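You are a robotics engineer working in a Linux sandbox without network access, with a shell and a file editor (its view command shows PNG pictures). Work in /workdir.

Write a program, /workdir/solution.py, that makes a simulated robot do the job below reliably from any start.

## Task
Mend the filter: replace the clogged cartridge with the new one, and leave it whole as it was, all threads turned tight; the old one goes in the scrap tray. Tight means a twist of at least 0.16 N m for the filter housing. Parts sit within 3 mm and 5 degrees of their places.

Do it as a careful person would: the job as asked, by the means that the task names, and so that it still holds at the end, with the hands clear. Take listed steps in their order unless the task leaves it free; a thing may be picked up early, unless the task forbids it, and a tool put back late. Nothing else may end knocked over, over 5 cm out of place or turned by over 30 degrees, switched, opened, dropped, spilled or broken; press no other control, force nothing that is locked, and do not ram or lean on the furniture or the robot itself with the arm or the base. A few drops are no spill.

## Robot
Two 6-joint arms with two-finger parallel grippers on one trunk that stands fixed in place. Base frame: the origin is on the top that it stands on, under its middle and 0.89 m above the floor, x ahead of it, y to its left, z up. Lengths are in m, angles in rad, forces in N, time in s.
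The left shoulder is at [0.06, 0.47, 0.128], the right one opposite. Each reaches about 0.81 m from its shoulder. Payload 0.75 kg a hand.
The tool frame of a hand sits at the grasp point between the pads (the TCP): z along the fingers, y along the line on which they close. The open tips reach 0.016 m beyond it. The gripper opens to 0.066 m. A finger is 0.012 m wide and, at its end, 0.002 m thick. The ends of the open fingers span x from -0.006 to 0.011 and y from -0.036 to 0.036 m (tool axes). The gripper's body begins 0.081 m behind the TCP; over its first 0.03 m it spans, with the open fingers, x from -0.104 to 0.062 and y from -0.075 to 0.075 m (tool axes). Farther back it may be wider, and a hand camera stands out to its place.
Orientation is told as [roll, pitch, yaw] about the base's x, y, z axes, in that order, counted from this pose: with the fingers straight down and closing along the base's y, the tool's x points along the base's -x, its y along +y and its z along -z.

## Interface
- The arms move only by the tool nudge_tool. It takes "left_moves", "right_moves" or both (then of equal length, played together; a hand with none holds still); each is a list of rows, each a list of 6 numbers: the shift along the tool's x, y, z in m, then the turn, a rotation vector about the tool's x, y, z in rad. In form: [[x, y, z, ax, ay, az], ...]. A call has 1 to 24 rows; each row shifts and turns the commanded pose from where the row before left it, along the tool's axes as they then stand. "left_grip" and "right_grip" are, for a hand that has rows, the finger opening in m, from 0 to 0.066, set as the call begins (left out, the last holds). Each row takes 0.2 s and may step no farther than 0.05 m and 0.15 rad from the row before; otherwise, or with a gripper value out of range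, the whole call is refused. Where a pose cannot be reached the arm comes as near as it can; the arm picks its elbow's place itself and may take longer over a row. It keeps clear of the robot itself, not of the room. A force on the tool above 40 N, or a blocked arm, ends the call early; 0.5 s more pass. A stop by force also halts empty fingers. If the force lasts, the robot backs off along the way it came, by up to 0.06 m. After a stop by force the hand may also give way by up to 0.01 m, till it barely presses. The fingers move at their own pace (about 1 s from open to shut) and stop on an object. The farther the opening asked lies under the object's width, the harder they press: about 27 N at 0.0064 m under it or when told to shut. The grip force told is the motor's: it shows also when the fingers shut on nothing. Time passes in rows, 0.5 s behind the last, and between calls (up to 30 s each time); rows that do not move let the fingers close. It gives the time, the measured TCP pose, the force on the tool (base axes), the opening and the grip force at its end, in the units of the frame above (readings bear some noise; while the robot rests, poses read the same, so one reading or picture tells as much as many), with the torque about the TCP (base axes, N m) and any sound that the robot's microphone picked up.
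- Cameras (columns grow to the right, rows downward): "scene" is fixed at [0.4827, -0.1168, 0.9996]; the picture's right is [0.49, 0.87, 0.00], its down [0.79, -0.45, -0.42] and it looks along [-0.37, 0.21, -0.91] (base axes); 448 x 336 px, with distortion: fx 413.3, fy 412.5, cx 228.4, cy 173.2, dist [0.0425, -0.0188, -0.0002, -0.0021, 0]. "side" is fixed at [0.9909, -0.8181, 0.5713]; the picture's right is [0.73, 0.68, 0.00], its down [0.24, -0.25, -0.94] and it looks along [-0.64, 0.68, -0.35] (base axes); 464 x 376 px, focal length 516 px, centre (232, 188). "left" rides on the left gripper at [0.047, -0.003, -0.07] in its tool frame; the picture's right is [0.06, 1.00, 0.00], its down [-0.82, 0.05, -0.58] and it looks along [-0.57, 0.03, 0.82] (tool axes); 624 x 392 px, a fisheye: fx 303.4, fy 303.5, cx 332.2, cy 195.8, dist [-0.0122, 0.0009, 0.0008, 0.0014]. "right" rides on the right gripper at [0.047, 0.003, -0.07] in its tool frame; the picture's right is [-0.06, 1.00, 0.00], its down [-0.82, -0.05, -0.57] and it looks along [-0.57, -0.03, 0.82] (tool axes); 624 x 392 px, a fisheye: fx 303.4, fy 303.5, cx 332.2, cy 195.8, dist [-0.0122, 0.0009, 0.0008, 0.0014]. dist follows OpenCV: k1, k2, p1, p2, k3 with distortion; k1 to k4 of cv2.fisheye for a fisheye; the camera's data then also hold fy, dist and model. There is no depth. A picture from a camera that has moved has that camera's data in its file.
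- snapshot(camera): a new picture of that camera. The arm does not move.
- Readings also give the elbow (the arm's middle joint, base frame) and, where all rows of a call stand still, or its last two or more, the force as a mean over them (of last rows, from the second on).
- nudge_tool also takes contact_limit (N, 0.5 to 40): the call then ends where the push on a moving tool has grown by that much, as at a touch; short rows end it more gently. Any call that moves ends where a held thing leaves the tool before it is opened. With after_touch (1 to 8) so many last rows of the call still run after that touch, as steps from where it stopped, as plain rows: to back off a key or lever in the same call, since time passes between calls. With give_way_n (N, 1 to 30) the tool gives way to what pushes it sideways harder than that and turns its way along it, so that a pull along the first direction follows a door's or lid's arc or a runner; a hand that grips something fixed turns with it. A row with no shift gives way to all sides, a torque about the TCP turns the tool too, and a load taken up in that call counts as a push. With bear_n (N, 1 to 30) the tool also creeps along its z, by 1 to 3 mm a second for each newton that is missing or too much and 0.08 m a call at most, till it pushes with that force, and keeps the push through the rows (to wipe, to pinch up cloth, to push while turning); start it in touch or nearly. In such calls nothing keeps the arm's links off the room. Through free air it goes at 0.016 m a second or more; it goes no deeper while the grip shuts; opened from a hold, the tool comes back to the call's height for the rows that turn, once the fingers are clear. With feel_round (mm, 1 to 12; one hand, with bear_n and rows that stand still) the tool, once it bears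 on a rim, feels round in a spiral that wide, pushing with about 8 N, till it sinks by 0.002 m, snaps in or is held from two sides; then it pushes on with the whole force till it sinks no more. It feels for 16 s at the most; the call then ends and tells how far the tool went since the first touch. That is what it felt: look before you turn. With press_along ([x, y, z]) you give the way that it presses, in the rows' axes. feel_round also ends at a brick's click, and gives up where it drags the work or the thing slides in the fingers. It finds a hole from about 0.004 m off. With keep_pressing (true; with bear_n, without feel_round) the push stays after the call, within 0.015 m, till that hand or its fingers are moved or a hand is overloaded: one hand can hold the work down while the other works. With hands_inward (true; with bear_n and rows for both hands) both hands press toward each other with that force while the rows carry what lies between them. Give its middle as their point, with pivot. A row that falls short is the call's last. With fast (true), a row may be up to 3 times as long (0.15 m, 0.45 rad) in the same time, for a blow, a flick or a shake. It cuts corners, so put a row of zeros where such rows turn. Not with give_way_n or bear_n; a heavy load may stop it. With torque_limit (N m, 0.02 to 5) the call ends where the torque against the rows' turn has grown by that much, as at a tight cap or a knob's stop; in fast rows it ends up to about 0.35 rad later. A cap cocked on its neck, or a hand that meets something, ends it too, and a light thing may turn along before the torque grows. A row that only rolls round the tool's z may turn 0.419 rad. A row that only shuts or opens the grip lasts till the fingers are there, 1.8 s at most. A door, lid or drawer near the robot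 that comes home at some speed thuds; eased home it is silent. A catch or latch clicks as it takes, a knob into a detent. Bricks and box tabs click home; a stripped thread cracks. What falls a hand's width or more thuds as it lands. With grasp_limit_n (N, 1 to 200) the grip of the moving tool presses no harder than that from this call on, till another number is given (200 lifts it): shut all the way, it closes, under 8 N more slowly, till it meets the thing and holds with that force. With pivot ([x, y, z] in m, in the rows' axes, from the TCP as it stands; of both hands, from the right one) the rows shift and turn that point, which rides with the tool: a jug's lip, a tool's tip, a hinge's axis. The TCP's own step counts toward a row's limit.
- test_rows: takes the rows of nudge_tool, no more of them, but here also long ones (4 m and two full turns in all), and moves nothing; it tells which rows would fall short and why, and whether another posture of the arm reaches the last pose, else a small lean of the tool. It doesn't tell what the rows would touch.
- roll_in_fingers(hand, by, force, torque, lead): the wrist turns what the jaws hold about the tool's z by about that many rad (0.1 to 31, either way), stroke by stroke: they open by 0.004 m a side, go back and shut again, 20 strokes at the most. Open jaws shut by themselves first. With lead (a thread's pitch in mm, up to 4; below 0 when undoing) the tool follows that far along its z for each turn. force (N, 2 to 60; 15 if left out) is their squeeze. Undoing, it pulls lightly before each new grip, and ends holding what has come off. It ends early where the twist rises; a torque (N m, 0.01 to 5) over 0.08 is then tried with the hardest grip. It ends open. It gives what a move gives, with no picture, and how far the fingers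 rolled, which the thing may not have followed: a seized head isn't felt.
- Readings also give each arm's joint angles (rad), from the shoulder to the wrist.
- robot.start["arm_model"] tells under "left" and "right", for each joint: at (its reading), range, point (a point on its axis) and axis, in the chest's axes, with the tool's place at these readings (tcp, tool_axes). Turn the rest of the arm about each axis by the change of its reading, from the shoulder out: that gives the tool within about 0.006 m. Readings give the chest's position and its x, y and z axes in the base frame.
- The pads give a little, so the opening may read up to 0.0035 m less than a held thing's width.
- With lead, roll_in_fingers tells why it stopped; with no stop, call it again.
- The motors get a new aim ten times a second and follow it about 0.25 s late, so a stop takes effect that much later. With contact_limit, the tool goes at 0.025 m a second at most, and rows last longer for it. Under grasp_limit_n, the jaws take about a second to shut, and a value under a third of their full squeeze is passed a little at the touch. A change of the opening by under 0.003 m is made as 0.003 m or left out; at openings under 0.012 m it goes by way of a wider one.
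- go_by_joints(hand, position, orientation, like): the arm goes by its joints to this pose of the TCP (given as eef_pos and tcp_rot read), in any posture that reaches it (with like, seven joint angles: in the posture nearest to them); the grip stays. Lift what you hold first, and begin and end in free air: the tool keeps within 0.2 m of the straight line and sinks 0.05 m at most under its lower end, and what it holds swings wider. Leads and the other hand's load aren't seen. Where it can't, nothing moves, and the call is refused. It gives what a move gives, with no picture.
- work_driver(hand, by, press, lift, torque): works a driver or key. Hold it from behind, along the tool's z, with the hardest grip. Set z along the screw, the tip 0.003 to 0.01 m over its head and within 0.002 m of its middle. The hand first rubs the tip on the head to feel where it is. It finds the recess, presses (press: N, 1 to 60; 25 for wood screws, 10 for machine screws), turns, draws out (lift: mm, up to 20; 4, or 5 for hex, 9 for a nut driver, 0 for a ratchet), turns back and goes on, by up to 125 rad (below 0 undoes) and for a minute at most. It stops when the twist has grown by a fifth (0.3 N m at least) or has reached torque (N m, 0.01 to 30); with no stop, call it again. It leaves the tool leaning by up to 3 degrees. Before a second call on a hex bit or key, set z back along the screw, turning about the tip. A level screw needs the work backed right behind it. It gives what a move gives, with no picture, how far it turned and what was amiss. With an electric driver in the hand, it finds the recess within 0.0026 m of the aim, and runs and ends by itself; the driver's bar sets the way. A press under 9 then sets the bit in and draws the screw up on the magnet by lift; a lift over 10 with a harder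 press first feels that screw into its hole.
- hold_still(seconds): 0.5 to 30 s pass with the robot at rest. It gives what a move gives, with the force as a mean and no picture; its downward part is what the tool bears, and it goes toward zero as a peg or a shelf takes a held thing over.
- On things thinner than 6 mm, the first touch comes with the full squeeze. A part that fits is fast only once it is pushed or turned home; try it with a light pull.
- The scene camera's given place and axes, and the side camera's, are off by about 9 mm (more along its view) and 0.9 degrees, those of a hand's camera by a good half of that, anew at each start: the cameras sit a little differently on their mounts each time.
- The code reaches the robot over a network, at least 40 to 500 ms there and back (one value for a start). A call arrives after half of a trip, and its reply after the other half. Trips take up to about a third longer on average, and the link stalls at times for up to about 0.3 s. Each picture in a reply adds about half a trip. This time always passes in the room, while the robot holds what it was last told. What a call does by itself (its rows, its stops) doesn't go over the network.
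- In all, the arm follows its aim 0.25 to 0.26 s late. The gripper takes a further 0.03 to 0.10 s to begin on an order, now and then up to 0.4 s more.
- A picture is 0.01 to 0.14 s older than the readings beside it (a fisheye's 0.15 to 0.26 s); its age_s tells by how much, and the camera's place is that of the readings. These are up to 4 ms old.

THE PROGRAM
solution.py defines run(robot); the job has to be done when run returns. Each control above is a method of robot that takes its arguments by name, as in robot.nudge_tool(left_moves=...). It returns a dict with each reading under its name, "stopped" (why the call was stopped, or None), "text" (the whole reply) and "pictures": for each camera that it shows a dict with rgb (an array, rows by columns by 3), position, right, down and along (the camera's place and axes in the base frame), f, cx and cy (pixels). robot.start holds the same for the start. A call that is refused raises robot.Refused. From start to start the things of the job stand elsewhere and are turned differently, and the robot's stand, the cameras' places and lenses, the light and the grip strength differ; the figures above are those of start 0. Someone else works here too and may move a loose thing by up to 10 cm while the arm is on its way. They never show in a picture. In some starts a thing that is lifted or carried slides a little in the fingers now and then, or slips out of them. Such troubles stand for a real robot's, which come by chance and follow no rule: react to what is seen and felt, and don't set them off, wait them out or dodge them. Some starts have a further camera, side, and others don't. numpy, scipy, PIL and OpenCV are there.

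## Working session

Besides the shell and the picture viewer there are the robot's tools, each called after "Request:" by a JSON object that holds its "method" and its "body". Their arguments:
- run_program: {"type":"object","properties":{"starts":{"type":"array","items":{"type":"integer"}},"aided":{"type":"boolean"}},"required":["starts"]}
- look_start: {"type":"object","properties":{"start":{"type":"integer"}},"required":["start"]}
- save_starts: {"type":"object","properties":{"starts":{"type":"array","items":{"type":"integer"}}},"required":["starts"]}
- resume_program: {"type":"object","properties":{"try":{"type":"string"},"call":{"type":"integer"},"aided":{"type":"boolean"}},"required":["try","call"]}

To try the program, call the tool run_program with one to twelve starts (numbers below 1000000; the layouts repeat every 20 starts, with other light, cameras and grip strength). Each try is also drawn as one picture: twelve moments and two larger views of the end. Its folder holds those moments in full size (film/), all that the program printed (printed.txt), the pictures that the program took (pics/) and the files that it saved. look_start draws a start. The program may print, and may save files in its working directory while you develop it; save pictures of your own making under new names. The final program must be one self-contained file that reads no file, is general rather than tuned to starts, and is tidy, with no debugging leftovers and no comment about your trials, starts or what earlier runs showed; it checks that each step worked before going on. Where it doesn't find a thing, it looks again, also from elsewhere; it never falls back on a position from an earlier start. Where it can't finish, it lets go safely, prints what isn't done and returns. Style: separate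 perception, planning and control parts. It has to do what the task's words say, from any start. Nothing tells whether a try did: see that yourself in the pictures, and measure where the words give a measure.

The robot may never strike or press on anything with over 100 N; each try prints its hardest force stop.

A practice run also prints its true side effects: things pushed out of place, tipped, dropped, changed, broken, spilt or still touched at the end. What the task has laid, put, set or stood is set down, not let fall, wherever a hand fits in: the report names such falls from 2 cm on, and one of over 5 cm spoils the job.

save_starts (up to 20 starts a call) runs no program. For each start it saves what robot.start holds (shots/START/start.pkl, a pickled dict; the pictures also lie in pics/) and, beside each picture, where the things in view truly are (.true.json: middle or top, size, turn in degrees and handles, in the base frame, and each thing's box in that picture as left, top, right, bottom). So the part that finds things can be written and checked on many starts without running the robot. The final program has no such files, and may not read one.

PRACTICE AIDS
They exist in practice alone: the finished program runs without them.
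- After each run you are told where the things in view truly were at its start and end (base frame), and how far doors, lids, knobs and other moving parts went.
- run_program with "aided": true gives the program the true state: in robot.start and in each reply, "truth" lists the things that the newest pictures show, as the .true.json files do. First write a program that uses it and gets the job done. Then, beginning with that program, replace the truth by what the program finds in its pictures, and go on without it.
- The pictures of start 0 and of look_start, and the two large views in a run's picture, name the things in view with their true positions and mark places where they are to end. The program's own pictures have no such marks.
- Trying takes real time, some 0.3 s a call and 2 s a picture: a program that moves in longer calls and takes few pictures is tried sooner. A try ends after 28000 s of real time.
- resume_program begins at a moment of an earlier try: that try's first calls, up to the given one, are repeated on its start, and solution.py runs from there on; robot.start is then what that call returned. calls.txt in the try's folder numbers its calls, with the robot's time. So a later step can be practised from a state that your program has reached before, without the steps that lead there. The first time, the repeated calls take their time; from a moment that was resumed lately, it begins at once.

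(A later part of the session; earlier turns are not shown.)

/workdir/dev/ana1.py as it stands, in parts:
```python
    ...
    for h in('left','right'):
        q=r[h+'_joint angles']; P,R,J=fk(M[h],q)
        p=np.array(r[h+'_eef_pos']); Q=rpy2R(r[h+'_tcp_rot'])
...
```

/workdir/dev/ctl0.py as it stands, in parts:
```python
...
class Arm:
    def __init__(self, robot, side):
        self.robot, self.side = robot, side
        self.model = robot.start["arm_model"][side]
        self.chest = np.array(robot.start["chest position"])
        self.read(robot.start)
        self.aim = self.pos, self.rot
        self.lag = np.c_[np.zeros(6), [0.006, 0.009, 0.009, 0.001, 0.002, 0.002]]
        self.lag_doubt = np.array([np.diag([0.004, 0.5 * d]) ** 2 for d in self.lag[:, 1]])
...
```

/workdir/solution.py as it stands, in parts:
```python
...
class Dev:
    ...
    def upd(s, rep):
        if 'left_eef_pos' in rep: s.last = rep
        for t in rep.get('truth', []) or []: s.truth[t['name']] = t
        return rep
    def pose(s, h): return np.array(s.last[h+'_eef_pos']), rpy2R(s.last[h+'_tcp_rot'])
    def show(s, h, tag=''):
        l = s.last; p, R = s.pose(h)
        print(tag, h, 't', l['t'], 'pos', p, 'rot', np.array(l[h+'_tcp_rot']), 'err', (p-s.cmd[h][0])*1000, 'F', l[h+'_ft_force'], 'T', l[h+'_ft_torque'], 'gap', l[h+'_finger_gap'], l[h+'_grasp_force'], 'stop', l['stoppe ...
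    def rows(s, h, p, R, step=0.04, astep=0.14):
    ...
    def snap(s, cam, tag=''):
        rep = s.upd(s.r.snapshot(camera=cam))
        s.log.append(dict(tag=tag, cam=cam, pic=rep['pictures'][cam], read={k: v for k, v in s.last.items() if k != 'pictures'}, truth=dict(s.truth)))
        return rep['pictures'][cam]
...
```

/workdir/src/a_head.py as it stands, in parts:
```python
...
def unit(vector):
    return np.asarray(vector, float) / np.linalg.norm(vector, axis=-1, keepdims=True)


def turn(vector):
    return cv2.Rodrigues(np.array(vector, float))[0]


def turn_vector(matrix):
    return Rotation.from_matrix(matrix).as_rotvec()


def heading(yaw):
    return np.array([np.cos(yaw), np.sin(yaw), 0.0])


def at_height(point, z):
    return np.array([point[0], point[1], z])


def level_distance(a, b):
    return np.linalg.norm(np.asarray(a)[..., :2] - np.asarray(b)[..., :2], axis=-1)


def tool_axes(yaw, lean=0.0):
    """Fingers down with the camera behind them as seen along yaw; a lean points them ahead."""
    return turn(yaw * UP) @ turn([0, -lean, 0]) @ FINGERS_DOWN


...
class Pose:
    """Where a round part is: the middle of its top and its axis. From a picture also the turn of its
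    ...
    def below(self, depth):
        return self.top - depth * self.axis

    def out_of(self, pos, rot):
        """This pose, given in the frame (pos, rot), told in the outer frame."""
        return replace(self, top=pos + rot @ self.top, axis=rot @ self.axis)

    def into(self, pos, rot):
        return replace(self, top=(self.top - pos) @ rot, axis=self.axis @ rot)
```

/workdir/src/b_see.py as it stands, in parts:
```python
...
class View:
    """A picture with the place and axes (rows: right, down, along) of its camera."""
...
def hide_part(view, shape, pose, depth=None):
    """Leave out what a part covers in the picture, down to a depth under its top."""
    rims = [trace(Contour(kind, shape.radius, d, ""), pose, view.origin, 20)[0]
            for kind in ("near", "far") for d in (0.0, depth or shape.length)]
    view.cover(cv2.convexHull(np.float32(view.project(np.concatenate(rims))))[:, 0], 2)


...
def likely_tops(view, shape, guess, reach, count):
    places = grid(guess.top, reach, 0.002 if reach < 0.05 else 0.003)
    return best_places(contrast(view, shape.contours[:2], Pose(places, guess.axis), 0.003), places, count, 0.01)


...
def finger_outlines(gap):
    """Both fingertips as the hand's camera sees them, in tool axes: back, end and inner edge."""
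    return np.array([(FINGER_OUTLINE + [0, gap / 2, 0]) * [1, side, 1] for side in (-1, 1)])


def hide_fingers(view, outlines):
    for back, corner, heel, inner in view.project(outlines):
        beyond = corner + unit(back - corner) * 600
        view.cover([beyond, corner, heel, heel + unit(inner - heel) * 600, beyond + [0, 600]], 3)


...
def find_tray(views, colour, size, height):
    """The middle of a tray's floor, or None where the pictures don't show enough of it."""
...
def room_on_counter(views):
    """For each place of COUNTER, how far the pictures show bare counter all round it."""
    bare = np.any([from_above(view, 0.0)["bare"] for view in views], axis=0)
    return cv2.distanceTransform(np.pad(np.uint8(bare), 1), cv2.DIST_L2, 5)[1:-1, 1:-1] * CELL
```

```bash
cd /workdir && cat > src/c_arm.py <<'E'


# ================================================================= control

JOINTS = [0, 1, 3, 4, 5, 6]  # the readings hold a seventh joint that this arm doesn't have
PLAY = np.array([0.0055, 0.009, 0.0085, 0.0015, 0.002, 0.0015])  # how far friction lets a joint trail its aim
OFFSET_DOUBT = np.array([0.01, 0.012, 0.015, 0.035, 0.045, 0.03])  # how far a joint may lie from its reading
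WRIST_LIMIT = 2.13
STILL = [0.0] * 6
OPEN = 0.066
GOOD_FIT = 0.5


class Trouble(Exception):
    """A step can't be finished."""


class Linkage:
    """Where an arm's joints put its tool, and back."""

    def __init__(self, model, chest):
        self.zero = np.array(model["at"])[JOINTS]
        self.axes = unit(np.array(model["axis"])[JOINTS])
        self.points = np.array(model["point"])[JOINTS] + chest
        self.tcp = np.array(model["tcp"]) + chest
        self.rot = turn(turn_vector(np.transpose(model["tool_axes"])))
        self.shoulder, elbow, wrist = self.points[[1, 2, 4]]
        self.stretch = 0.975 * (np.linalg.norm(elbow - self.shoulder) + np.linalg.norm(wrist - elbow))
        self.hand = np.linalg.norm(self.tcp - wrist)

    def chain(self, joints):
        """The tool's place and axes, and how each joint shifts and turns it."""
        rot, shift, axes, points = np.eye(3), np.zeros(3), [], []
        for axis, point, angle in zip(self.axes, self.points, joints - self.zero):
            axes.append(rot @ axis)
            points.append(rot @ point + shift)
            step = turn(axes[-1] * angle)
            rot, shift = step @ rot, step @ (shift - points[-1]) + points[-1]
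        tcp = rot @ self.tcp + shift
        return tcp, rot @ self.rot, np.vstack([np.cross(axes, tcp - points).T, np.transpose(axes)])

    def tool(self, joints):
        return self.chain(joints)[:2]

    def solve(self, pos, rot, joints):
        for _ in range(30):
            at, axes, slopes = self.chain(joints)
            step = np.linalg.lstsq(slopes, np.r_[pos - at, turn_vector(rot @ axes.T)], rcond=1e-3)[0]
            joints = joints + step / max(1, np.abs(step).max() / 0.3)
            if np.abs(step).max() < 0.002:
                break
        return joints

    def bearing(self, point):
        """The yaw that points from the shoulder to a place."""
        return np.arctan2(point[1] - self.shoulder[1], point[0] - self.shoulder[0])

    def within_reach(self, pos, rot, joints):
        """The joints for a pose, with the fingers leaned outward as far as the arm needs to get there."""
        outward = turn(0.005 * np.cross(heading(self.bearing(pos)), UP))
        for _ in range(240):
            if np.linalg.norm(pos - self.hand * rot[:, 2] - self.shoulder) < self.stretch:
                joints = self.solve(pos, rot, joints)
                if joints[4] < WRIST_LIMIT:
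                    return joints
            rot = outward @ rot
        raise Trouble("a place is out of reach")


class Arm:
    """One arm with its hand and camera. It learns from what the camera sees how far the joints lie from
    their readings, so all places given to it or told by it are true places in the base frame."""

    def __init__(self, robot, side):
        self.robot, self.side = robot, side
        self.linkage = Linkage(robot.start["arm_model"][side], np.array(robot.start["chest position"]))
        self.offsets, self.doubt = np.zeros(6), np.diag(OFFSET_DOUBT ** 2)
        self.joints = self.linkage.zero
        self.read(robot.start)
        self.aim, self.trailing = self.joints, np.zeros(6)
        view, (pos, rot) = View(robot.start["pictures"][side]), self.pose()
        self.given_mount = self.mount = (view.origin - pos) @ rot, view.axes @ rot
        self.seating = 0.5
        self.shape = self.held = None

    # ---- readings

    def read(self, reply):
        rot = Rotation.from_euler("xyz", reply[self.side + "_tcp_rot"]).as_matrix() @ FINGERS_DOWN
        joints = np.array(reply[self.side + "_joint angles"])[JOINTS]
        joints = self.linkage.solve(np.array(reply[self.side + "_eef_pos"]), rot, joints)
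        self.doubt = self.doubt + np.diag(OFFSET_DOUBT ** 2) * 0.1 * np.abs(joints - self.joints)[:5].max()
        self.joints, self.gap = joints, reply[self.side + "_finger_gap"]
        self.torque = np.array(reply[self.side + "_ft_torque"]) @ rot[:, 2]

    def pose(self):
        return self.linkage.tool(self.joints + self.offsets)

    def load(self):
        """Where the held part is."""
        return self.held.out_of(*self.pose())

    def doubts(self):
        """How far the tool's lean and its height may be off."""
        slopes = self.linkage.chain(self.joints)[2]
        spread = np.sqrt(np.diag(slopes @ self.doubt @ slopes.T))
        return spread[3:5].max(), spread[2]

    # ---- moving

    def send(self, rows, grip=None, **options):
        """Play rows; tell why they were stopped, or None."""
        if grip is not None:
            options[self.side + "_grip"] = float(grip)
        for first in range(0, len(rows), 24):
            self.reply = self.robot.nudge_tool(**{self.side + "_moves": rows[first:first + 24]}, **options)
            self.read(self.reply)
            if self.reply["stopped"] or "out of reach" in self.reply["text"]:
                self.aim, self.trailing = self.joints, np.zeros(6)
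                return self.reply["stopped"] or "out of reach"
        self.aim = self.joints + np.clip(self.aim - self.joints, -0.05, 0.05)
        return None

    def rows_to(self, pos, rot, pace):
        """Rows along a straight line, which lead each joint by its play in the way that it goes."""
        start, axes = self.pose()
        way, twist = pos - start, turn_vector(rot @ axes.T)
        count = int(np.ceil(1.5 * max(np.linalg.norm(way) / pace, np.linalg.norm(twist) / 0.09, 0.1)))
        joints, (at, along), rows = self.joints + self.offsets, self.linkage.tool(self.aim), []
        for share in np.arange(1, count + 1) / count:
            share = share ** 2 * (3 - 2 * share)
            step = self.linkage.within_reach(start + share * way, turn(share * twist) @ axes, joints) - joints
            trailing = np.where(np.abs(step) > 0.0009 / count, np.sign(step), self.trailing)
            self.aim = self.aim + step + PLAY * (trailing - self.trailing)
            joints, self.trailing, (to, turned) = joints + step, trailing, self.linkage.tool(self.aim)
            row = np.r_[(to - at) @ along, turn_vector(along.T @ turned)]
            parts = int(max(np.linalg.norm(row[:3]) / 0.048, np.linalg.norm(row[3:]) / 0.145)) + 1
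            rows += [(row / parts).tolist()] * parts
            at, along = to, turned
        return rows

    def go(self, pos, rot, pace=0.035, **options):
        """Move the tool straight to a pose; tell why it was stopped, or None."""
        return self.send(self.rows_to(pos, rot, pace) + [STILL], **options)

    def settle(self, pos, rot, within=0.001, pace=0.035, **options):
        """Move the tool to a pose through free air, and again while it falls short."""
        goal = self.linkage.within_reach(pos, rot, self.joints + self.offsets) if within < 0.01 else None
        for _ in range(4):
            stopped = self.go(pos, rot, pace, **options)
            if stopped:
                raise Trouble(f"the {self.side} arm was stopped: {stopped}")
            at, axes = self.pose()
            askew = 0 if goal is None else np.linalg.norm(turn_vector(axes @ self.linkage.tool(goal)[1].T))
            if np.linalg.norm(at - pos) < within and askew < 5 * within:
                return

    def roll(self, angle, pace=0.3, **options):
        """Turn the tool about its own z (above 0 tightens); tell why it was stopped, or None."""
        count = int(np.ceil(abs(angle) / pace))
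        self.aim = self.aim + np.eye(6)[5] * angle * np.sign(self.linkage.axes[5] @ self.linkage.rot[:, 2])
        return self.send([[0.0, 0.0, 0.0, 0.0, 0.0, angle / count]] * count + [STILL], **options)

    def grip(self, opening):
        self.send([STILL], opening)
        if opening > 0:
            self.shape = self.held = None

    def carrying(self, top, yaw):
        """The tool's pose that holds its part upright with the top at a place."""
        rot = tool_axes(yaw)
        tilt = np.cross(rot @ self.held.axis, UP)
        rot = turn(unit(tilt + 1e-9) * np.arcsin(np.linalg.norm(tilt))) @ rot
        return top - rot @ self.held.top, rot

    # ---- looking

    def look(self):
        """A new picture of the hand's camera, with the fingers left out."""
        picture = self.robot.snapshot(camera=self.side)["pictures"][self.side]
        view, (origin, axes) = View(picture), self.given_mount
        rot = turn(turn_vector(view.axes.T @ axes))
        self.joints = self.linkage.solve(view.origin - rot @ origin, rot, self.joints)
        if self.seating < 0.8 and self.gap > 0.055:
            *mount, seating = seat_camera(View(picture, origin, axes), self.gap)
            if seating > self.seating:
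                self.mount, self.seating = mount, seating
        pos, rot = self.pose()
        view = View(picture, pos + rot @ self.mount[0], self.mount[1] @ rot.T)
        hide_fingers(view, pos + finger_outlines(self.gap) @ rot.T)
        return view

    def sight(self, view, shape, top, reach, height_doubt=0.002):
        """Find a standing part within reach of where its top is expected in the newest view, or None."""
        lean_doubt, own_height_doubt = self.doubts()
        found = search(view, shape, Pose(top, UP), reach, lean_doubt + 0.01, own_height_doubt + height_doubt)
        return Sighting(self.joints, found.into(*self.pose())) if found.support > GOOD_FIT else None

    def place(self, sighting, height=None, offsets=None):
        """Where a sighted part is; if its height is known, where the line of sight meets that."""
        pos, rot = self.linkage.tool(sighting.joints + (self.offsets if offsets is None else offsets))
        pose, eye = sighting.pose.out_of(pos, rot), pos + rot @ self.mount[0]
        if height is None:
            return pose
        return replace(pose, top=eye + (pose.top - eye) * (height - eye[2]) / (pose.top[2] - eye[2]))

    def learn(self, misfit, noise):
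        """Change the joints' offsets so that misfit(offsets) shrinks, unless it is too great to believe."""
        miss = misfit(self.offsets)
        slopes = np.transpose([(misfit(self.offsets + 1e-4 * e) - miss) / 1e-4 for e in np.eye(6)])
        weight = np.linalg.inv(slopes @ self.doubt @ slopes.T + noise ** 2 * np.eye(len(miss)))
        if miss @ weight @ miss < 16:
            gain = self.doubt @ slopes.T @ weight
            self.offsets, self.doubt = self.offsets - gain @ miss, self.doubt - gain @ slopes @ self.doubt

    def learn_from(self, sighting, shape, height, earlier=None):
        """Learn from a part that stands upright, at a known height, and has not moved since an earlier sighting."""
        distance = np.linalg.norm(sighting.pose.top - self.mount[0])
        if shape.contours[2:] and sighting.pose.support > 0.65:
            self.learn(lambda offsets: self.place(sighting, None, offsets).axis[:2], 0.005 + 0.06 * distance)
        self.learn(lambda offsets: self.place(sighting, None, offsets).top[2:] - height, 0.2 * distance ** 2)
        if earlier:
            self.learn(lambda offsets: (self.place(sighting, height, offsets).top
                                        - self.place(earlier, height, offsets).top)[:2], 0.001)


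@dataclass(frozen=True)
class Sighting:
    """A part's pose in tool axes, and the joints' readings at which it was seen."""
    joints: np.ndarray
    pose: Pose
E
cat > src/d_job.py <<'E'


# ================================================================ planning

PLATE_HEIGHT = 0.025
RIM_HEIGHT = 0.037
TRAY_FLOOR = 0.004
THREAD_RISE = 0.009
SPOUT_HEIGHT = 0.196
TRAVEL_HEIGHT = 0.26
STROKE = 2.1
HOUSING_LEAN = 0.42
TIGHT = 0.3


@dataclass
class Part:
    """What is known of a standing part: the middle of its top, and each arm's last sighting of it there."""
    shape: Shape
    top: np.ndarray
    sightings: dict

    def move_to(self, top):
        self.top, self.sightings = np.array(top), {}


class Job:
    def __init__(self, robot):
        self.robot = robot
        self.arms = [Arm(robot, side) for side in ("left", "right")]

    # ---- finding things

    def observe(self, arm, part, reach, view=None):
        """Look for a part near where it was; tell whether it was found."""
        height, earlier = part.top[2], part.sightings.get(arm.side)
        guess = arm.place(earlier, height).top if earlier else part.top
        sighting = arm.sight(view or arm.look(), part.shape, guess, reach)
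        if sighting:
            arm.learn_from(sighting, part.shape, height, earlier)
            part.top, part.sightings = arm.place(sighting, height).top, {arm.side: sighting}
        return bool(sighting)

    def travel(self, arm, pos, rot):
        """Go to a pose over the tops of all things."""
        start, axes = arm.pose()
        if level_distance(start, pos) > 0.03:
            if start[2] < TRAVEL_HEIGHT - 0.02:
                arm.settle(at_height(start, TRAVEL_HEIGHT), axes, 0.02)
            if pos[2] < TRAVEL_HEIGHT - 0.02:
                arm.settle(at_height(pos, TRAVEL_HEIGHT), rot, 0.02)
        arm.settle(pos, rot, 0.01)

    def rest(self, arm):
        self.travel(arm, np.array([0.3, 0.42 * np.sign(arm.linkage.shoulder[1]), 0.33]), tool_axes(0))

    def seat_camera(self, arm, place):
        """Show the hand's camera its fingertips against the counter, from more sides if need be."""
        bearing = arm.linkage.bearing(place)
        for back, share, lean in ((0.05, 1, 0), (0.05, 0.5, 0), (0.12, 1, 0), (0.12, 0.5, -0.3), (0.2, 1, -0.2)):
            if arm.seating >= 0.8:
                return
            self.travel(arm, at_height(place - back * heading(bearing), TRAVEL_HEIGHT), tool_axes(share * bearing, lean))
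            arm.look()

    def spot(self, arm, part, yaw):
        """Find a part from above; where it isn't where it was, look all round that place."""
        around = part.top
        for ahead, aside in ((0, 0), (-0.08, 0), (0.06, 0), (-0.04, 0.08), (-0.04, -0.08)):
            over = around + ahead * heading(yaw) + aside * heading(yaw + np.pi / 2)
            self.travel(arm, at_height(over, max(around[2] + 0.1, TRAVEL_HEIGHT - 0.02)), tool_axes(yaw))
            view = arm.look()
            if self.observe(arm, part, 0.04, view) or self.observe(arm, part, 0.14, view):
                return
        raise Trouble(f"the {part.shape.name} can't be found")

    # ---- handling things

    def straddle(self, arm, part, rot, gaps=(0.04, 0.0, 0.0, 0.0)):
        """Bring the open fingers round the top of a part; tell whether it is there."""
        def grip_place():
            return part.top - 0.002 * rot[:, 0] * (rot[2, 2] < -0.97)
        for gap in gaps:
            arm.settle(grip_place() + gap * UP, rot, 0.001 + gap / 10, 0.02)
            if not self.observe(arm, part, 0.025):
                return False
            if gap == 0 and np.linalg.norm(arm.pose()[0] - grip_place()) < 0.0018:
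                break
        return True

    def reach_for(self, arm, part, yaw, lean):
        for _ in range(3):
            self.spot(arm, part, yaw)
            self.travel(arm, part.top + 0.07 * UP, tool_axes(yaw, lean))
            if self.straddle(arm, part, tool_axes(yaw, lean)):
                return
            arm.settle(at_height(arm.pose()[0], TRAVEL_HEIGHT), arm.pose()[1], 0.02)
        raise Trouble(f"the {part.shape.name} is lost from view as the hand comes near")

    def take(self, arm, part):
        """Shut the fingers on the part between them."""
        held = Pose(part.top, UP).into(*arm.pose())
        arm.grip(0)
        if not 0.034 < arm.gap < 0.045:
            raise Trouble(f"the fingers have missed the {part.shape.name}")
        arm.shape, arm.held = part.shape, Pose(held.top * [1, 0, 1], unit(held.axis * [1, 0, 1]))

    def check_load(self, arm):
        """See how the held part sits in the fingers, and return the view past it."""
        view = arm.look()
        found = search(view, arm.shape, arm.load(), 0.008, 0.03, 0.004)
        if found.support > GOOD_FIT:
            held = found.into(*arm.pose())
            arm.held = held if arm.shape.contours[2:] else replace(arm.held, top=held.top)
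        hide_part(view, arm.shape, arm.load())
        return view

    def carry(self, arm, top, within=0.02, pace=0.035):
        arm.settle(*arm.carrying(top, arm.linkage.bearing(top)), within, pace)
        if arm.gap < 0.03:
            raise Trouble(f"the {arm.shape.name} has slipped out of the fingers")

    def set_down(self, arm, part, place):
        """Stand the held part on a place, and draw the hand back."""
        top = place + part.shape.length * UP
        self.carry(arm, at_height(top, arm.load().top[2]))
        self.carry(arm, top + 0.04 * UP, 0.003)
        self.check_load(arm)
        self.carry(arm, top + 0.022 * UP, 0.002, 0.015)
        self.carry(arm, top + 0.012 * UP, 0.02, 0.01)
        if not arm.go(*arm.carrying(top - 0.02 * UP, arm.linkage.bearing(top)), 0.003, contact_limit=4):
            raise Trouble(f"the {part.shape.name} doesn't come to stand")
        part.move_to(at_height(arm.load().top, top[2]))
        self.release(arm)
        if not self.observe(arm, part, 0.02):
            raise Trouble(f"the {part.shape.name} isn't standing where it was put")

    def release(self, arm):
        arm.grip(OPEN)
        pos, rot = arm.pose()
        arm.settle(pos + 0.045 * UP, rot, 0.02, 0.02)

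    def line_up(self, arm, gap, within):
        """Hold a part upright with its lower end at a gap over the neck."""
        for _ in range(4):
            self.carry(arm, self.neck.top + (gap + arm.shape.length) * UP, within / 2, 0.02)
            seen = self.observe(arm, self.neck, 0.015, self.check_load(arm))
            if not seen or level_distance(arm.load().below(arm.shape.length), self.neck.top) < within:
                return seen
        return True

    def press_home(self, arm, height):
        """Lower the held part onto the neck till its top is at a height; tell whether it got there."""
        top = at_height(self.neck.top, height - 0.008)
        arm.go(*arm.carrying(top, arm.linkage.bearing(top)), 0.003, contact_limit=5)
        arm.send([STILL] * 6, bear_n=8)
        if arm.load().top[2] > height + 0.003:
            arm.send([STILL] * 3, bear_n=10, feel_round=5, press_along=(-UP @ arm.pose()[1]).tolist())
        return arm.load().top[2] < height + 0.003

    def needed_lean(self, arm, pos):
        bearing = arm.linkage.bearing(pos)
        joints = arm.linkage.within_reach(pos, tool_axes(bearing), arm.joints)
        return np.arcsin(arm.linkage.tool(joints)[1][:, 2] @ heading(bearing))

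    # ---- the steps

    def survey(self):
        for arm in self.arms:
            self.rest(arm)
        self.scene = View(self.robot.snapshot(camera="scene")["pictures"]["scene"])
        self.scrap_tray = find_tray([self.scene], *SCRAP_TRAY)
        spares = find_tray([self.scene], *SPARES_TRAY)
        if self.scrap_tray is None or spares is None:
            raise Trouble("the trays can't be found")
        self.main, self.helper = self.arms if self.scrap_tray[1] > spares[1] else self.arms[::-1]
        knob = Pose(np.array([0.2, 0.0, PLATE_HEIGHT + HOUSING.length]), UP)
        self.housing = Part(HOUSING, likely_tops(self.scene, HOUSING, knob, 0.18, 1)[0], {})
        self.new = Part(NEW, at_height(spares, TRAY_FLOOR + NEW.length), {})

    def stroke_yaws(self):
        middle = -np.sign(self.main.linkage.shoulder[1]) * STROKE / 2
        return middle - STROKE / 2, middle + STROKE / 2

    def measure_housing(self):
        """Find the knob between the open fingers, however high it has come."""
        arm, housing = self.main, self.housing
        sighting = arm.sight(arm.look(), HOUSING, housing.top, 0.015, 0.004)
        if not sighting:
            raise Trouble("the housing is lost from view")
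        housing.move_to(arm.place(sighting).top)
        return housing.top[2]

    def stroke(self, yaw, angle, **options):
        """Grip the knob at a yaw, turn it, and go back with open fingers; tell whether it came to a stop."""
        arm, rot = self.main, tool_axes(yaw)
        arm.settle(self.housing.top - 0.001 * rot[:, 0], rot, 0.0012)
        self.take(arm, self.housing)
        before = arm.pose()[1]
        stopped = arm.roll(angle, **options)
        turned = turn_vector(before.T @ arm.pose()[1])[2]
        arm.grip(0.06)
        arm.roll(-turned, 0.4)
        return stopped

    def unscrew(self):
        arm, housing, yaw = self.main, self.housing, self.stroke_yaws()[0]
        self.seat_camera(arm, housing.top)
        self.reach_for(arm, housing, arm.linkage.bearing(housing.top), 0)
        arm.settle(housing.top + 0.003 * UP, tool_axes(yaw), 0.002)
        self.straddle(arm, housing, tool_axes(yaw), (0, 0))
        tight, risen = self.measure_housing(), 0
        for _ in range(20):
            self.stroke(yaw, -STROKE)
            risen += self.measure_housing() > tight + THREAD_RISE - 0.002
            if risen > 3:
                housing.move_to(at_height(housing.top, PLATE_HEIGHT + HOUSING.length + THREAD_RISE))
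                return
        raise Trouble("the housing doesn't come loose")

    def parking_place(self):
        arm = self.main
        room = room_on_counter([self.scene])
        away = level_distance(COUNTER, self.housing.top)
        span = level_distance(COUNTER, arm.linkage.shoulder)
        usable = ((away > 0.125) & (level_distance(COUNTER, np.zeros(3)) > 0.15) & (span > 0.17) & (span < 0.48)
                  & (COUNTER[..., 0] > 0.05) & (COUNTER[..., 0] < 0.34))
        score = np.where(usable, np.minimum(room, 0.07) - 0.03 * away, -1)
        best = np.unravel_index(np.argmax(score), score.shape)
        if score[best] < 0.03:
            raise Trouble("there is no room to stand the housing")
        return COUNTER[best]

    def park_housing(self):
        arm, housing = self.main, self.housing
        place, rot = self.parking_place(), tool_axes(arm.linkage.bearing(housing.top), HOUSING_LEAN)
        arm.settle(housing.top + 0.04 * UP, arm.pose()[1], 0.02)
        if not self.straddle(arm, housing, rot):
            raise Trouble("the housing is lost from view")
        self.take(arm, housing)
        self.neck = Part(NECK, at_height(housing.top, RIM_HEIGHT), {})
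        self.old = Part(OLD, at_height(housing.top, PLATE_HEIGHT + OLD.length), {})
        for gap in (0.025, 0.06):
            self.line_up(arm, gap, 0.003)
        self.carry(arm, self.old.top + (HOUSING.length + 0.025) * UP, pace=0.02)
        self.set_down(arm, housing, place)

    def scrap_old(self):
        arm, old = self.main, self.old
        self.reach_for(arm, old, arm.linkage.bearing(old.top), max(0.1, self.needed_lean(arm, old.top + 0.04 * UP)))
        self.take(arm, old)
        self.neck.move_to(at_height(old.top, RIM_HEIGHT))
        self.carry(arm, old.top + 0.04 * UP, pace=0.01)
        self.carry(arm, at_height(old.top, TRAVEL_HEIGHT + 0.01))
        self.set_down(arm, old, at_height(self.scrap_tray, TRAY_FLOOR))
        self.rest(arm)

    def fit_new(self):
        arm, new = self.helper, self.new
        self.seat_camera(arm, new.top)
        self.reach_for(arm, new, 0.0, max(0.1, self.needed_lean(arm, self.neck.top + (NEW.length + 0.03) * UP)))
        self.take(arm, new)
        high = SPOUT_HEIGHT + NEW.length + 0.025
        arm.settle(at_height(arm.pose()[0], high), arm.pose()[1], 0.02)
        self.check_load(arm)
        self.carry(arm, at_height(self.neck.top, high))
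        self.carry(arm, self.neck.top + (NEW.length + 0.07) * UP, 0.005)
        self.observe(arm, self.neck, 0.04, self.check_load(arm))
        self.line_up(arm, 0.03, 0.003)
        self.line_up(arm, 0.008, 0.001)
        if not self.press_home(arm, PLATE_HEIGHT + NEW.length):
            raise Trouble("the new cartridge doesn't go into the neck")
        new.move_to(at_height(arm.load().top, PLATE_HEIGHT + NEW.length))
        self.release(arm)
        self.observe(arm, new, 0.02)
        self.rest(arm)

    def refit_housing(self):
        arm, housing = self.main, self.housing
        self.spot(arm, self.new, arm.linkage.bearing(self.new.top))
        self.neck.move_to(at_height(self.new.top, RIM_HEIGHT))
        self.reach_for(arm, housing, arm.linkage.bearing(housing.top), HOUSING_LEAN)
        self.take(arm, housing)
        high = PLATE_HEIGHT + NEW.length + HOUSING.length + 0.025
        self.carry(arm, at_height(housing.top, high), pace=0.02)
        self.carry(arm, at_height(self.neck.top, high))
        for gap, within in ((0.105, 0.002), (0.05, 0.002), (0.02, 0.001)):
            self.line_up(arm, gap, within)
        height = PLATE_HEIGHT + HOUSING.length + THREAD_RISE
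        if not self.press_home(arm, height):
            raise Trouble("the housing doesn't seat on the neck")
        housing.move_to(at_height(arm.load().top, height))
        self.release(arm)

    def screw_on(self):
        arm, housing, yaw = self.main, self.housing, self.stroke_yaws()[1]
        self.straddle(arm, housing, tool_axes(yaw))
        for _ in range(16):
            stopped = self.stroke(yaw, STROKE, pace=0.15, torque_limit=TIGHT)
            height = self.measure_housing()
            if stopped and height < PLATE_HEIGHT + HOUSING.length + 0.003:
                self.rest(arm)
                return
        raise Trouble("the housing doesn't come tight")

    def let_go(self):
        for arm in self.arms:
            arm.grip(OPEN)


def run(robot):
    job = Job(robot)
    steps = [(job.survey, "find the filter and the trays"),
             (job.unscrew, "unscrew the housing"),
             (job.park_housing, "take the housing off"),
             (job.scrap_old, "put the clogged cartridge in the scrap tray"),
             (job.fit_new, "fit the new cartridge"),
             (job.refit_housing, "put the housing back"),
             (job.screw_on, "turn the housing tight")]
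    for done, (step, _) in enumerate(steps):
        try:
            step()
        except (Trouble, robot.Refused) as trouble:
            job.let_go()
            print(f"Stopped: {trouble}. Not done: {'; '.join(name for _, name in steps[done:])}.")
            return
    print("The filter has its new cartridge and is tight; the old one is in the scrap tray.")
E
cat > dev/tail.py <<'E'


# ---------------------------------------------------------------- development recorder (not in the final file)
import pickle, sys, traceback
np.set_printoptions(precision=4, suppress=True, linewidth=250)
_LOG, _PICS, _STATE = [], [], dict(truth={}, calls=0, t=0, pic=-1)
_NAMES = {"housing": "filter housing", "new cartridge": "new cartridge", "clogged cartridge": "clogged cartridge"}
def note(*a): _LOG.append(" ".join(str(x) for x in a))
def _mm(v): return np.round(np.asarray(v) * 1000, 1).tolist()
class _Robot:
    def __init__(s, r): s.r, s.start, s.Refused = r, r.start, r.Refused
    def __getattr__(s, name):
        def call(**kw):
            rep = getattr(s.r, name)(**kw); _STATE["calls"] += 1; _STATE["t"] = rep.get("t", _STATE["t"])
            if name == "snapshot":
                _STATE["pic"] += 1
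                _STATE["truth"] = {t["name"]: t for t in rep.get("truth") or []}
                _PICS.append(dict(cam=kw["camera"], pic={k: v for k, v in rep["pictures"][kw["camera"]].items() if k != "rgb"},
                                  png=cv2.imencode(".jpg", rep["pictures"][kw["camera"]]["rgb"], [1, 97])[1], truth=_STATE["truth"], fits=[], call=_STATE["calls"]))
            return rep
        return call
_send0 = Arm.send
def _send(s, rows, grip=None, **o):
    r = _send0(s, rows, grip, **o); p, R = s.pose(); rep = s.reply
    extra = [l for l in rep["text"].split("\n") if l and not l.startswith(("left_", "right_", "chest", "t:", "truth"))]
    who = [f.name for f in traceback.extract_stack()[:-1] if not f.name.startswith(("_", "<", "run", "go", "main"))][-3:]
    note(f"#{_STATE['calls']} t{rep['t']:.0f} {s.side[0]} {'/'.join(who)} n{len(rows)}", grip if grip is not None else "", {k: v for k, v in o.items() if k != 'press_along'} or "", "p", _mm(p), "gap", _mm(s.gap), "F", rep[s.side + "_ft_force"], "Tz %.2f" % s.torque, ("STOP " + r) if r else "", extra[1:] if (o or r) and extra[1:] else "")
    return r
Arm.send = _send
_search0 = search
def search(view, shape, guess, reach, *a):
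    f = _search0(view, shape, guess, reach, *a)
    t = _STATE["truth"].get(_NAMES.get(shape.name)); s = ""
    if t: s = "true-mid %s tilt %s err %s" % (t["centre"], t["tilt"], _mm(f.below(shape.length / 2) - t["centre"] if shape.contours[2:] and shape is not HOUSING else f.top - shape.length / 2 * UP - t["centre"]))
    note(f"   pic{_STATE['pic']} fit {shape.name} r{reach} sup {f.support:.2f} top", _mm(f.top), "d", _mm(f.top - guess.top), "ax", np.round(np.degrees(f.axis[:2]), 1), s)
    _PICS[-1]["fits"].append(dict(shape=shape.name, pose=(f.top, f.axis, f.spin, f.support), guess=(guess.top, guess.axis), reach=reach, args=a, origin=view.origin, axes=view.axes, clear=np.packbits(view.clear > 0)))
    return f
_look0 = Arm.look
def _look(s):
    old = s.seating; v = _look0(s)
    if s.seating != old: note("   seat", s.side, "%.2f" % s.seating, _mm(s.mount[0] - s.given_mount[0]))
    _PICS[-1].update(tool=s.pose(), gap=s.gap, joints=s.joints, offsets=s.offsets, mount=s.mount, held=s.held and (s.held.top, s.held.axis))
    return v
Arm.look = _look
_learn0 = Arm.learn_from
def _learn(s, *a, **k):
    _learn0(s, *a, **k); note("      offs", np.round(s.offsets * 1000).astype(int).tolist(), "doubt", np.round(np.degrees(s.doubts()[0]), 1), _mm(s.doubts()[1]))
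Arm.learn_from = _learn
def _step(name):
    f = getattr(Job, name)
    def g(s, *a, **k):
        note("=====", name, "call", _STATE["calls"]); return f(s, *a, **k)
    setattr(Job, name, g)
for _n in ("survey", "unscrew", "park_housing", "scrap_old", "fit_new", "refit_housing", "screw_on", "let_go"): _step(_n)
_run0 = run
def run(robot):
    try: _run0(_Robot(robot))
    except Exception: traceback.print_exc(limit=-3, file=sys.stdout)
    print("calls", _STATE["calls"], "pics", len(_PICS), "t", _STATE["t"])
    open("trace.txt", "w").write("\n".join(_LOG) + "\n"); pickle.dump(_PICS, open("pics.pkl", "wb"))
E
cat > build.sh <<'E'
#!/bin/bash
# build.sh [dev]
cd /workdir
cat src/[a-z]_*.py > solution.py
if [ "$1" = dev ]; then cat dev/tail.py $2 >> solution.py; fi
python3 -m py_compile solution.py && wc -l solution.py
E
chmod +x build.sh && ./build.sh dev
```

```text
1004 solution.py
```

Request:
{"method": "run_program", "body": {"starts": [0,8,1], "aided": true}}

```text
start 0: the program ran to its end; ended at 201 s after 128 calls; force stops 0; side effects: none; picture: runs/015_start0/film.png
truly, at the start (base frame, m): water filter base middle [0.204, 0.009, 0.098], turned 99.0 degrees; new cartridge middle [0.124, 0.279, 0.057], turned 98.0 degrees; filter housing middle [0.212, -0.037, 0.093], turned 99.0 degrees; scrap top [0.075, -0.234, 0.004], turned 81.0 degrees; scrap tray middle [0.075, -0.234, 0.015], turned 81.0 degrees; blue saucer tray middle [0.086, 0.273, 0.006], turned 98.0 degrees
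truly, at the end (base frame, m): water filter base middle [0.204, 0.009, 0.098], turned 99.0 degrees; new cartridge middle [0.124, 0.279, 0.057], turned 98.0 degrees; filter housing middle [0.212, -0.037, 0.102], turned -139.0 degrees; scrap top [0.075, -0.234, 0.004], turned 81.0 degrees; scrap tray middle [0.075, -0.234, 0.015], turned 81.0 degrees; blue saucer tray middle [0.086, 0.273, 0.006], turned 98.0 degrees; water filter leaflet middle [-0.21, 0.107, 0.133], turned 99.0 degrees
Stopped: the housing is lost from view. Not done: take the housing off; put the clogged cartridge in the scrap tray; fit the new cartridge; put the housing back; turn the housing tight.
calls 128 pics 24 t 201.0

start 8: the program ran to its end; ended at 121 s after 76 calls; force stops 0; side effects: none; picture: runs/015_start8/film.png
truly, at the start (base frame, m): water filter base middle [0.262, -0.024, 0.098], turned -82.0 degrees; new cartridge middle [0.155, -0.275, 0.057], turned -120.0 degrees; filter housing middle [0.255, 0.022, 0.093], turned -82.0 degrees; scrap top [0.171, 0.239, 0.004], turned -92.0 degrees; water filter leaflet middle [0.492, -0.077, 0.133], turned -88.0 degrees; blue saucer tray middle [0.188, -0.294, 0.006], turned -120.0 degrees; scrap tray middle [0.171, 0.239, 0.015], turned -92.0 degrees
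truly, at the end (base frame, m): water filter base middle [0.262, -0.024, 0.098], turned -82.0 degrees; new cartridge middle [0.155, -0.275, 0.057], turned -120.0 degrees; filter housing middle [0.255, 0.022, 0.099], turned -81.0 degrees; scrap top [0.171, 0.239, 0.004], turned -92.0 degrees; water filter leaflet middle [0.492, -0.077, 0.133], turned -88.0 degrees; scrap tray middle [0.171, 0.239, 0.015], turned -92.0 degrees; blue saucer tray middle [0.188, -0.294, 0.006], turned -120.0 degrees
Stopped: the housing is lost from view. Not done: unscrew the housing; take the housing off; put the clogged cartridge in the scrap tray; fit the new cartridge; put the housing back; turn the housing tight.
calls 76 pics 14 t 121.1

start 1: the program ran to its end; ended at 149 s after 117 calls; force stops 0; side effects: none; picture: runs/015_start1/film.png
truly, at the start (base frame, m): water filter base middle [0.148, -0.011, 0.098], turned -77.0 degrees; new cartridge middle [0.042, -0.251, 0.057], turned -97.0 degrees; filter housing middle [0.138, 0.034, 0.093], turned -77.0 degrees; scrap top [0.121, 0.268, 0.004], turned -68.0 degrees; water filter leaflet middle [0.368, -0.096, 0.133], turned -93.0 degrees; scrap tray middle [0.121, 0.268, 0.015], turned -68.0 degrees; blue saucer tray middle [0.079, -0.255, 0.006], turned -97.0 degrees
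truly, at the end (base frame, m): water filter base middle [0.148, -0.011, 0.098], turned -77.0 degrees; new cartridge middle [0.042, -0.251, 0.057], turned -97.0 degrees; filter housing middle [0.138, 0.034, 0.102], turned 43.0 degrees; scrap top [0.121, 0.268, 0.004], turned -68.0 degrees; water filter leaflet middle [0.368, -0.096, 0.133], turned -93.0 degrees; scrap tray middle [0.121, 0.268, 0.015], turned -68.0 degrees; blue saucer tray middle [0.079, -0.255, 0.006], turned -97.0 degrees
Stopped: the housing is lost from view. Not done: take the housing off; put the clogged cartridge in the scrap tray; fit the new cartridge; put the housing back; turn the housing tight.
calls 117 pics 20 t 148.5
```

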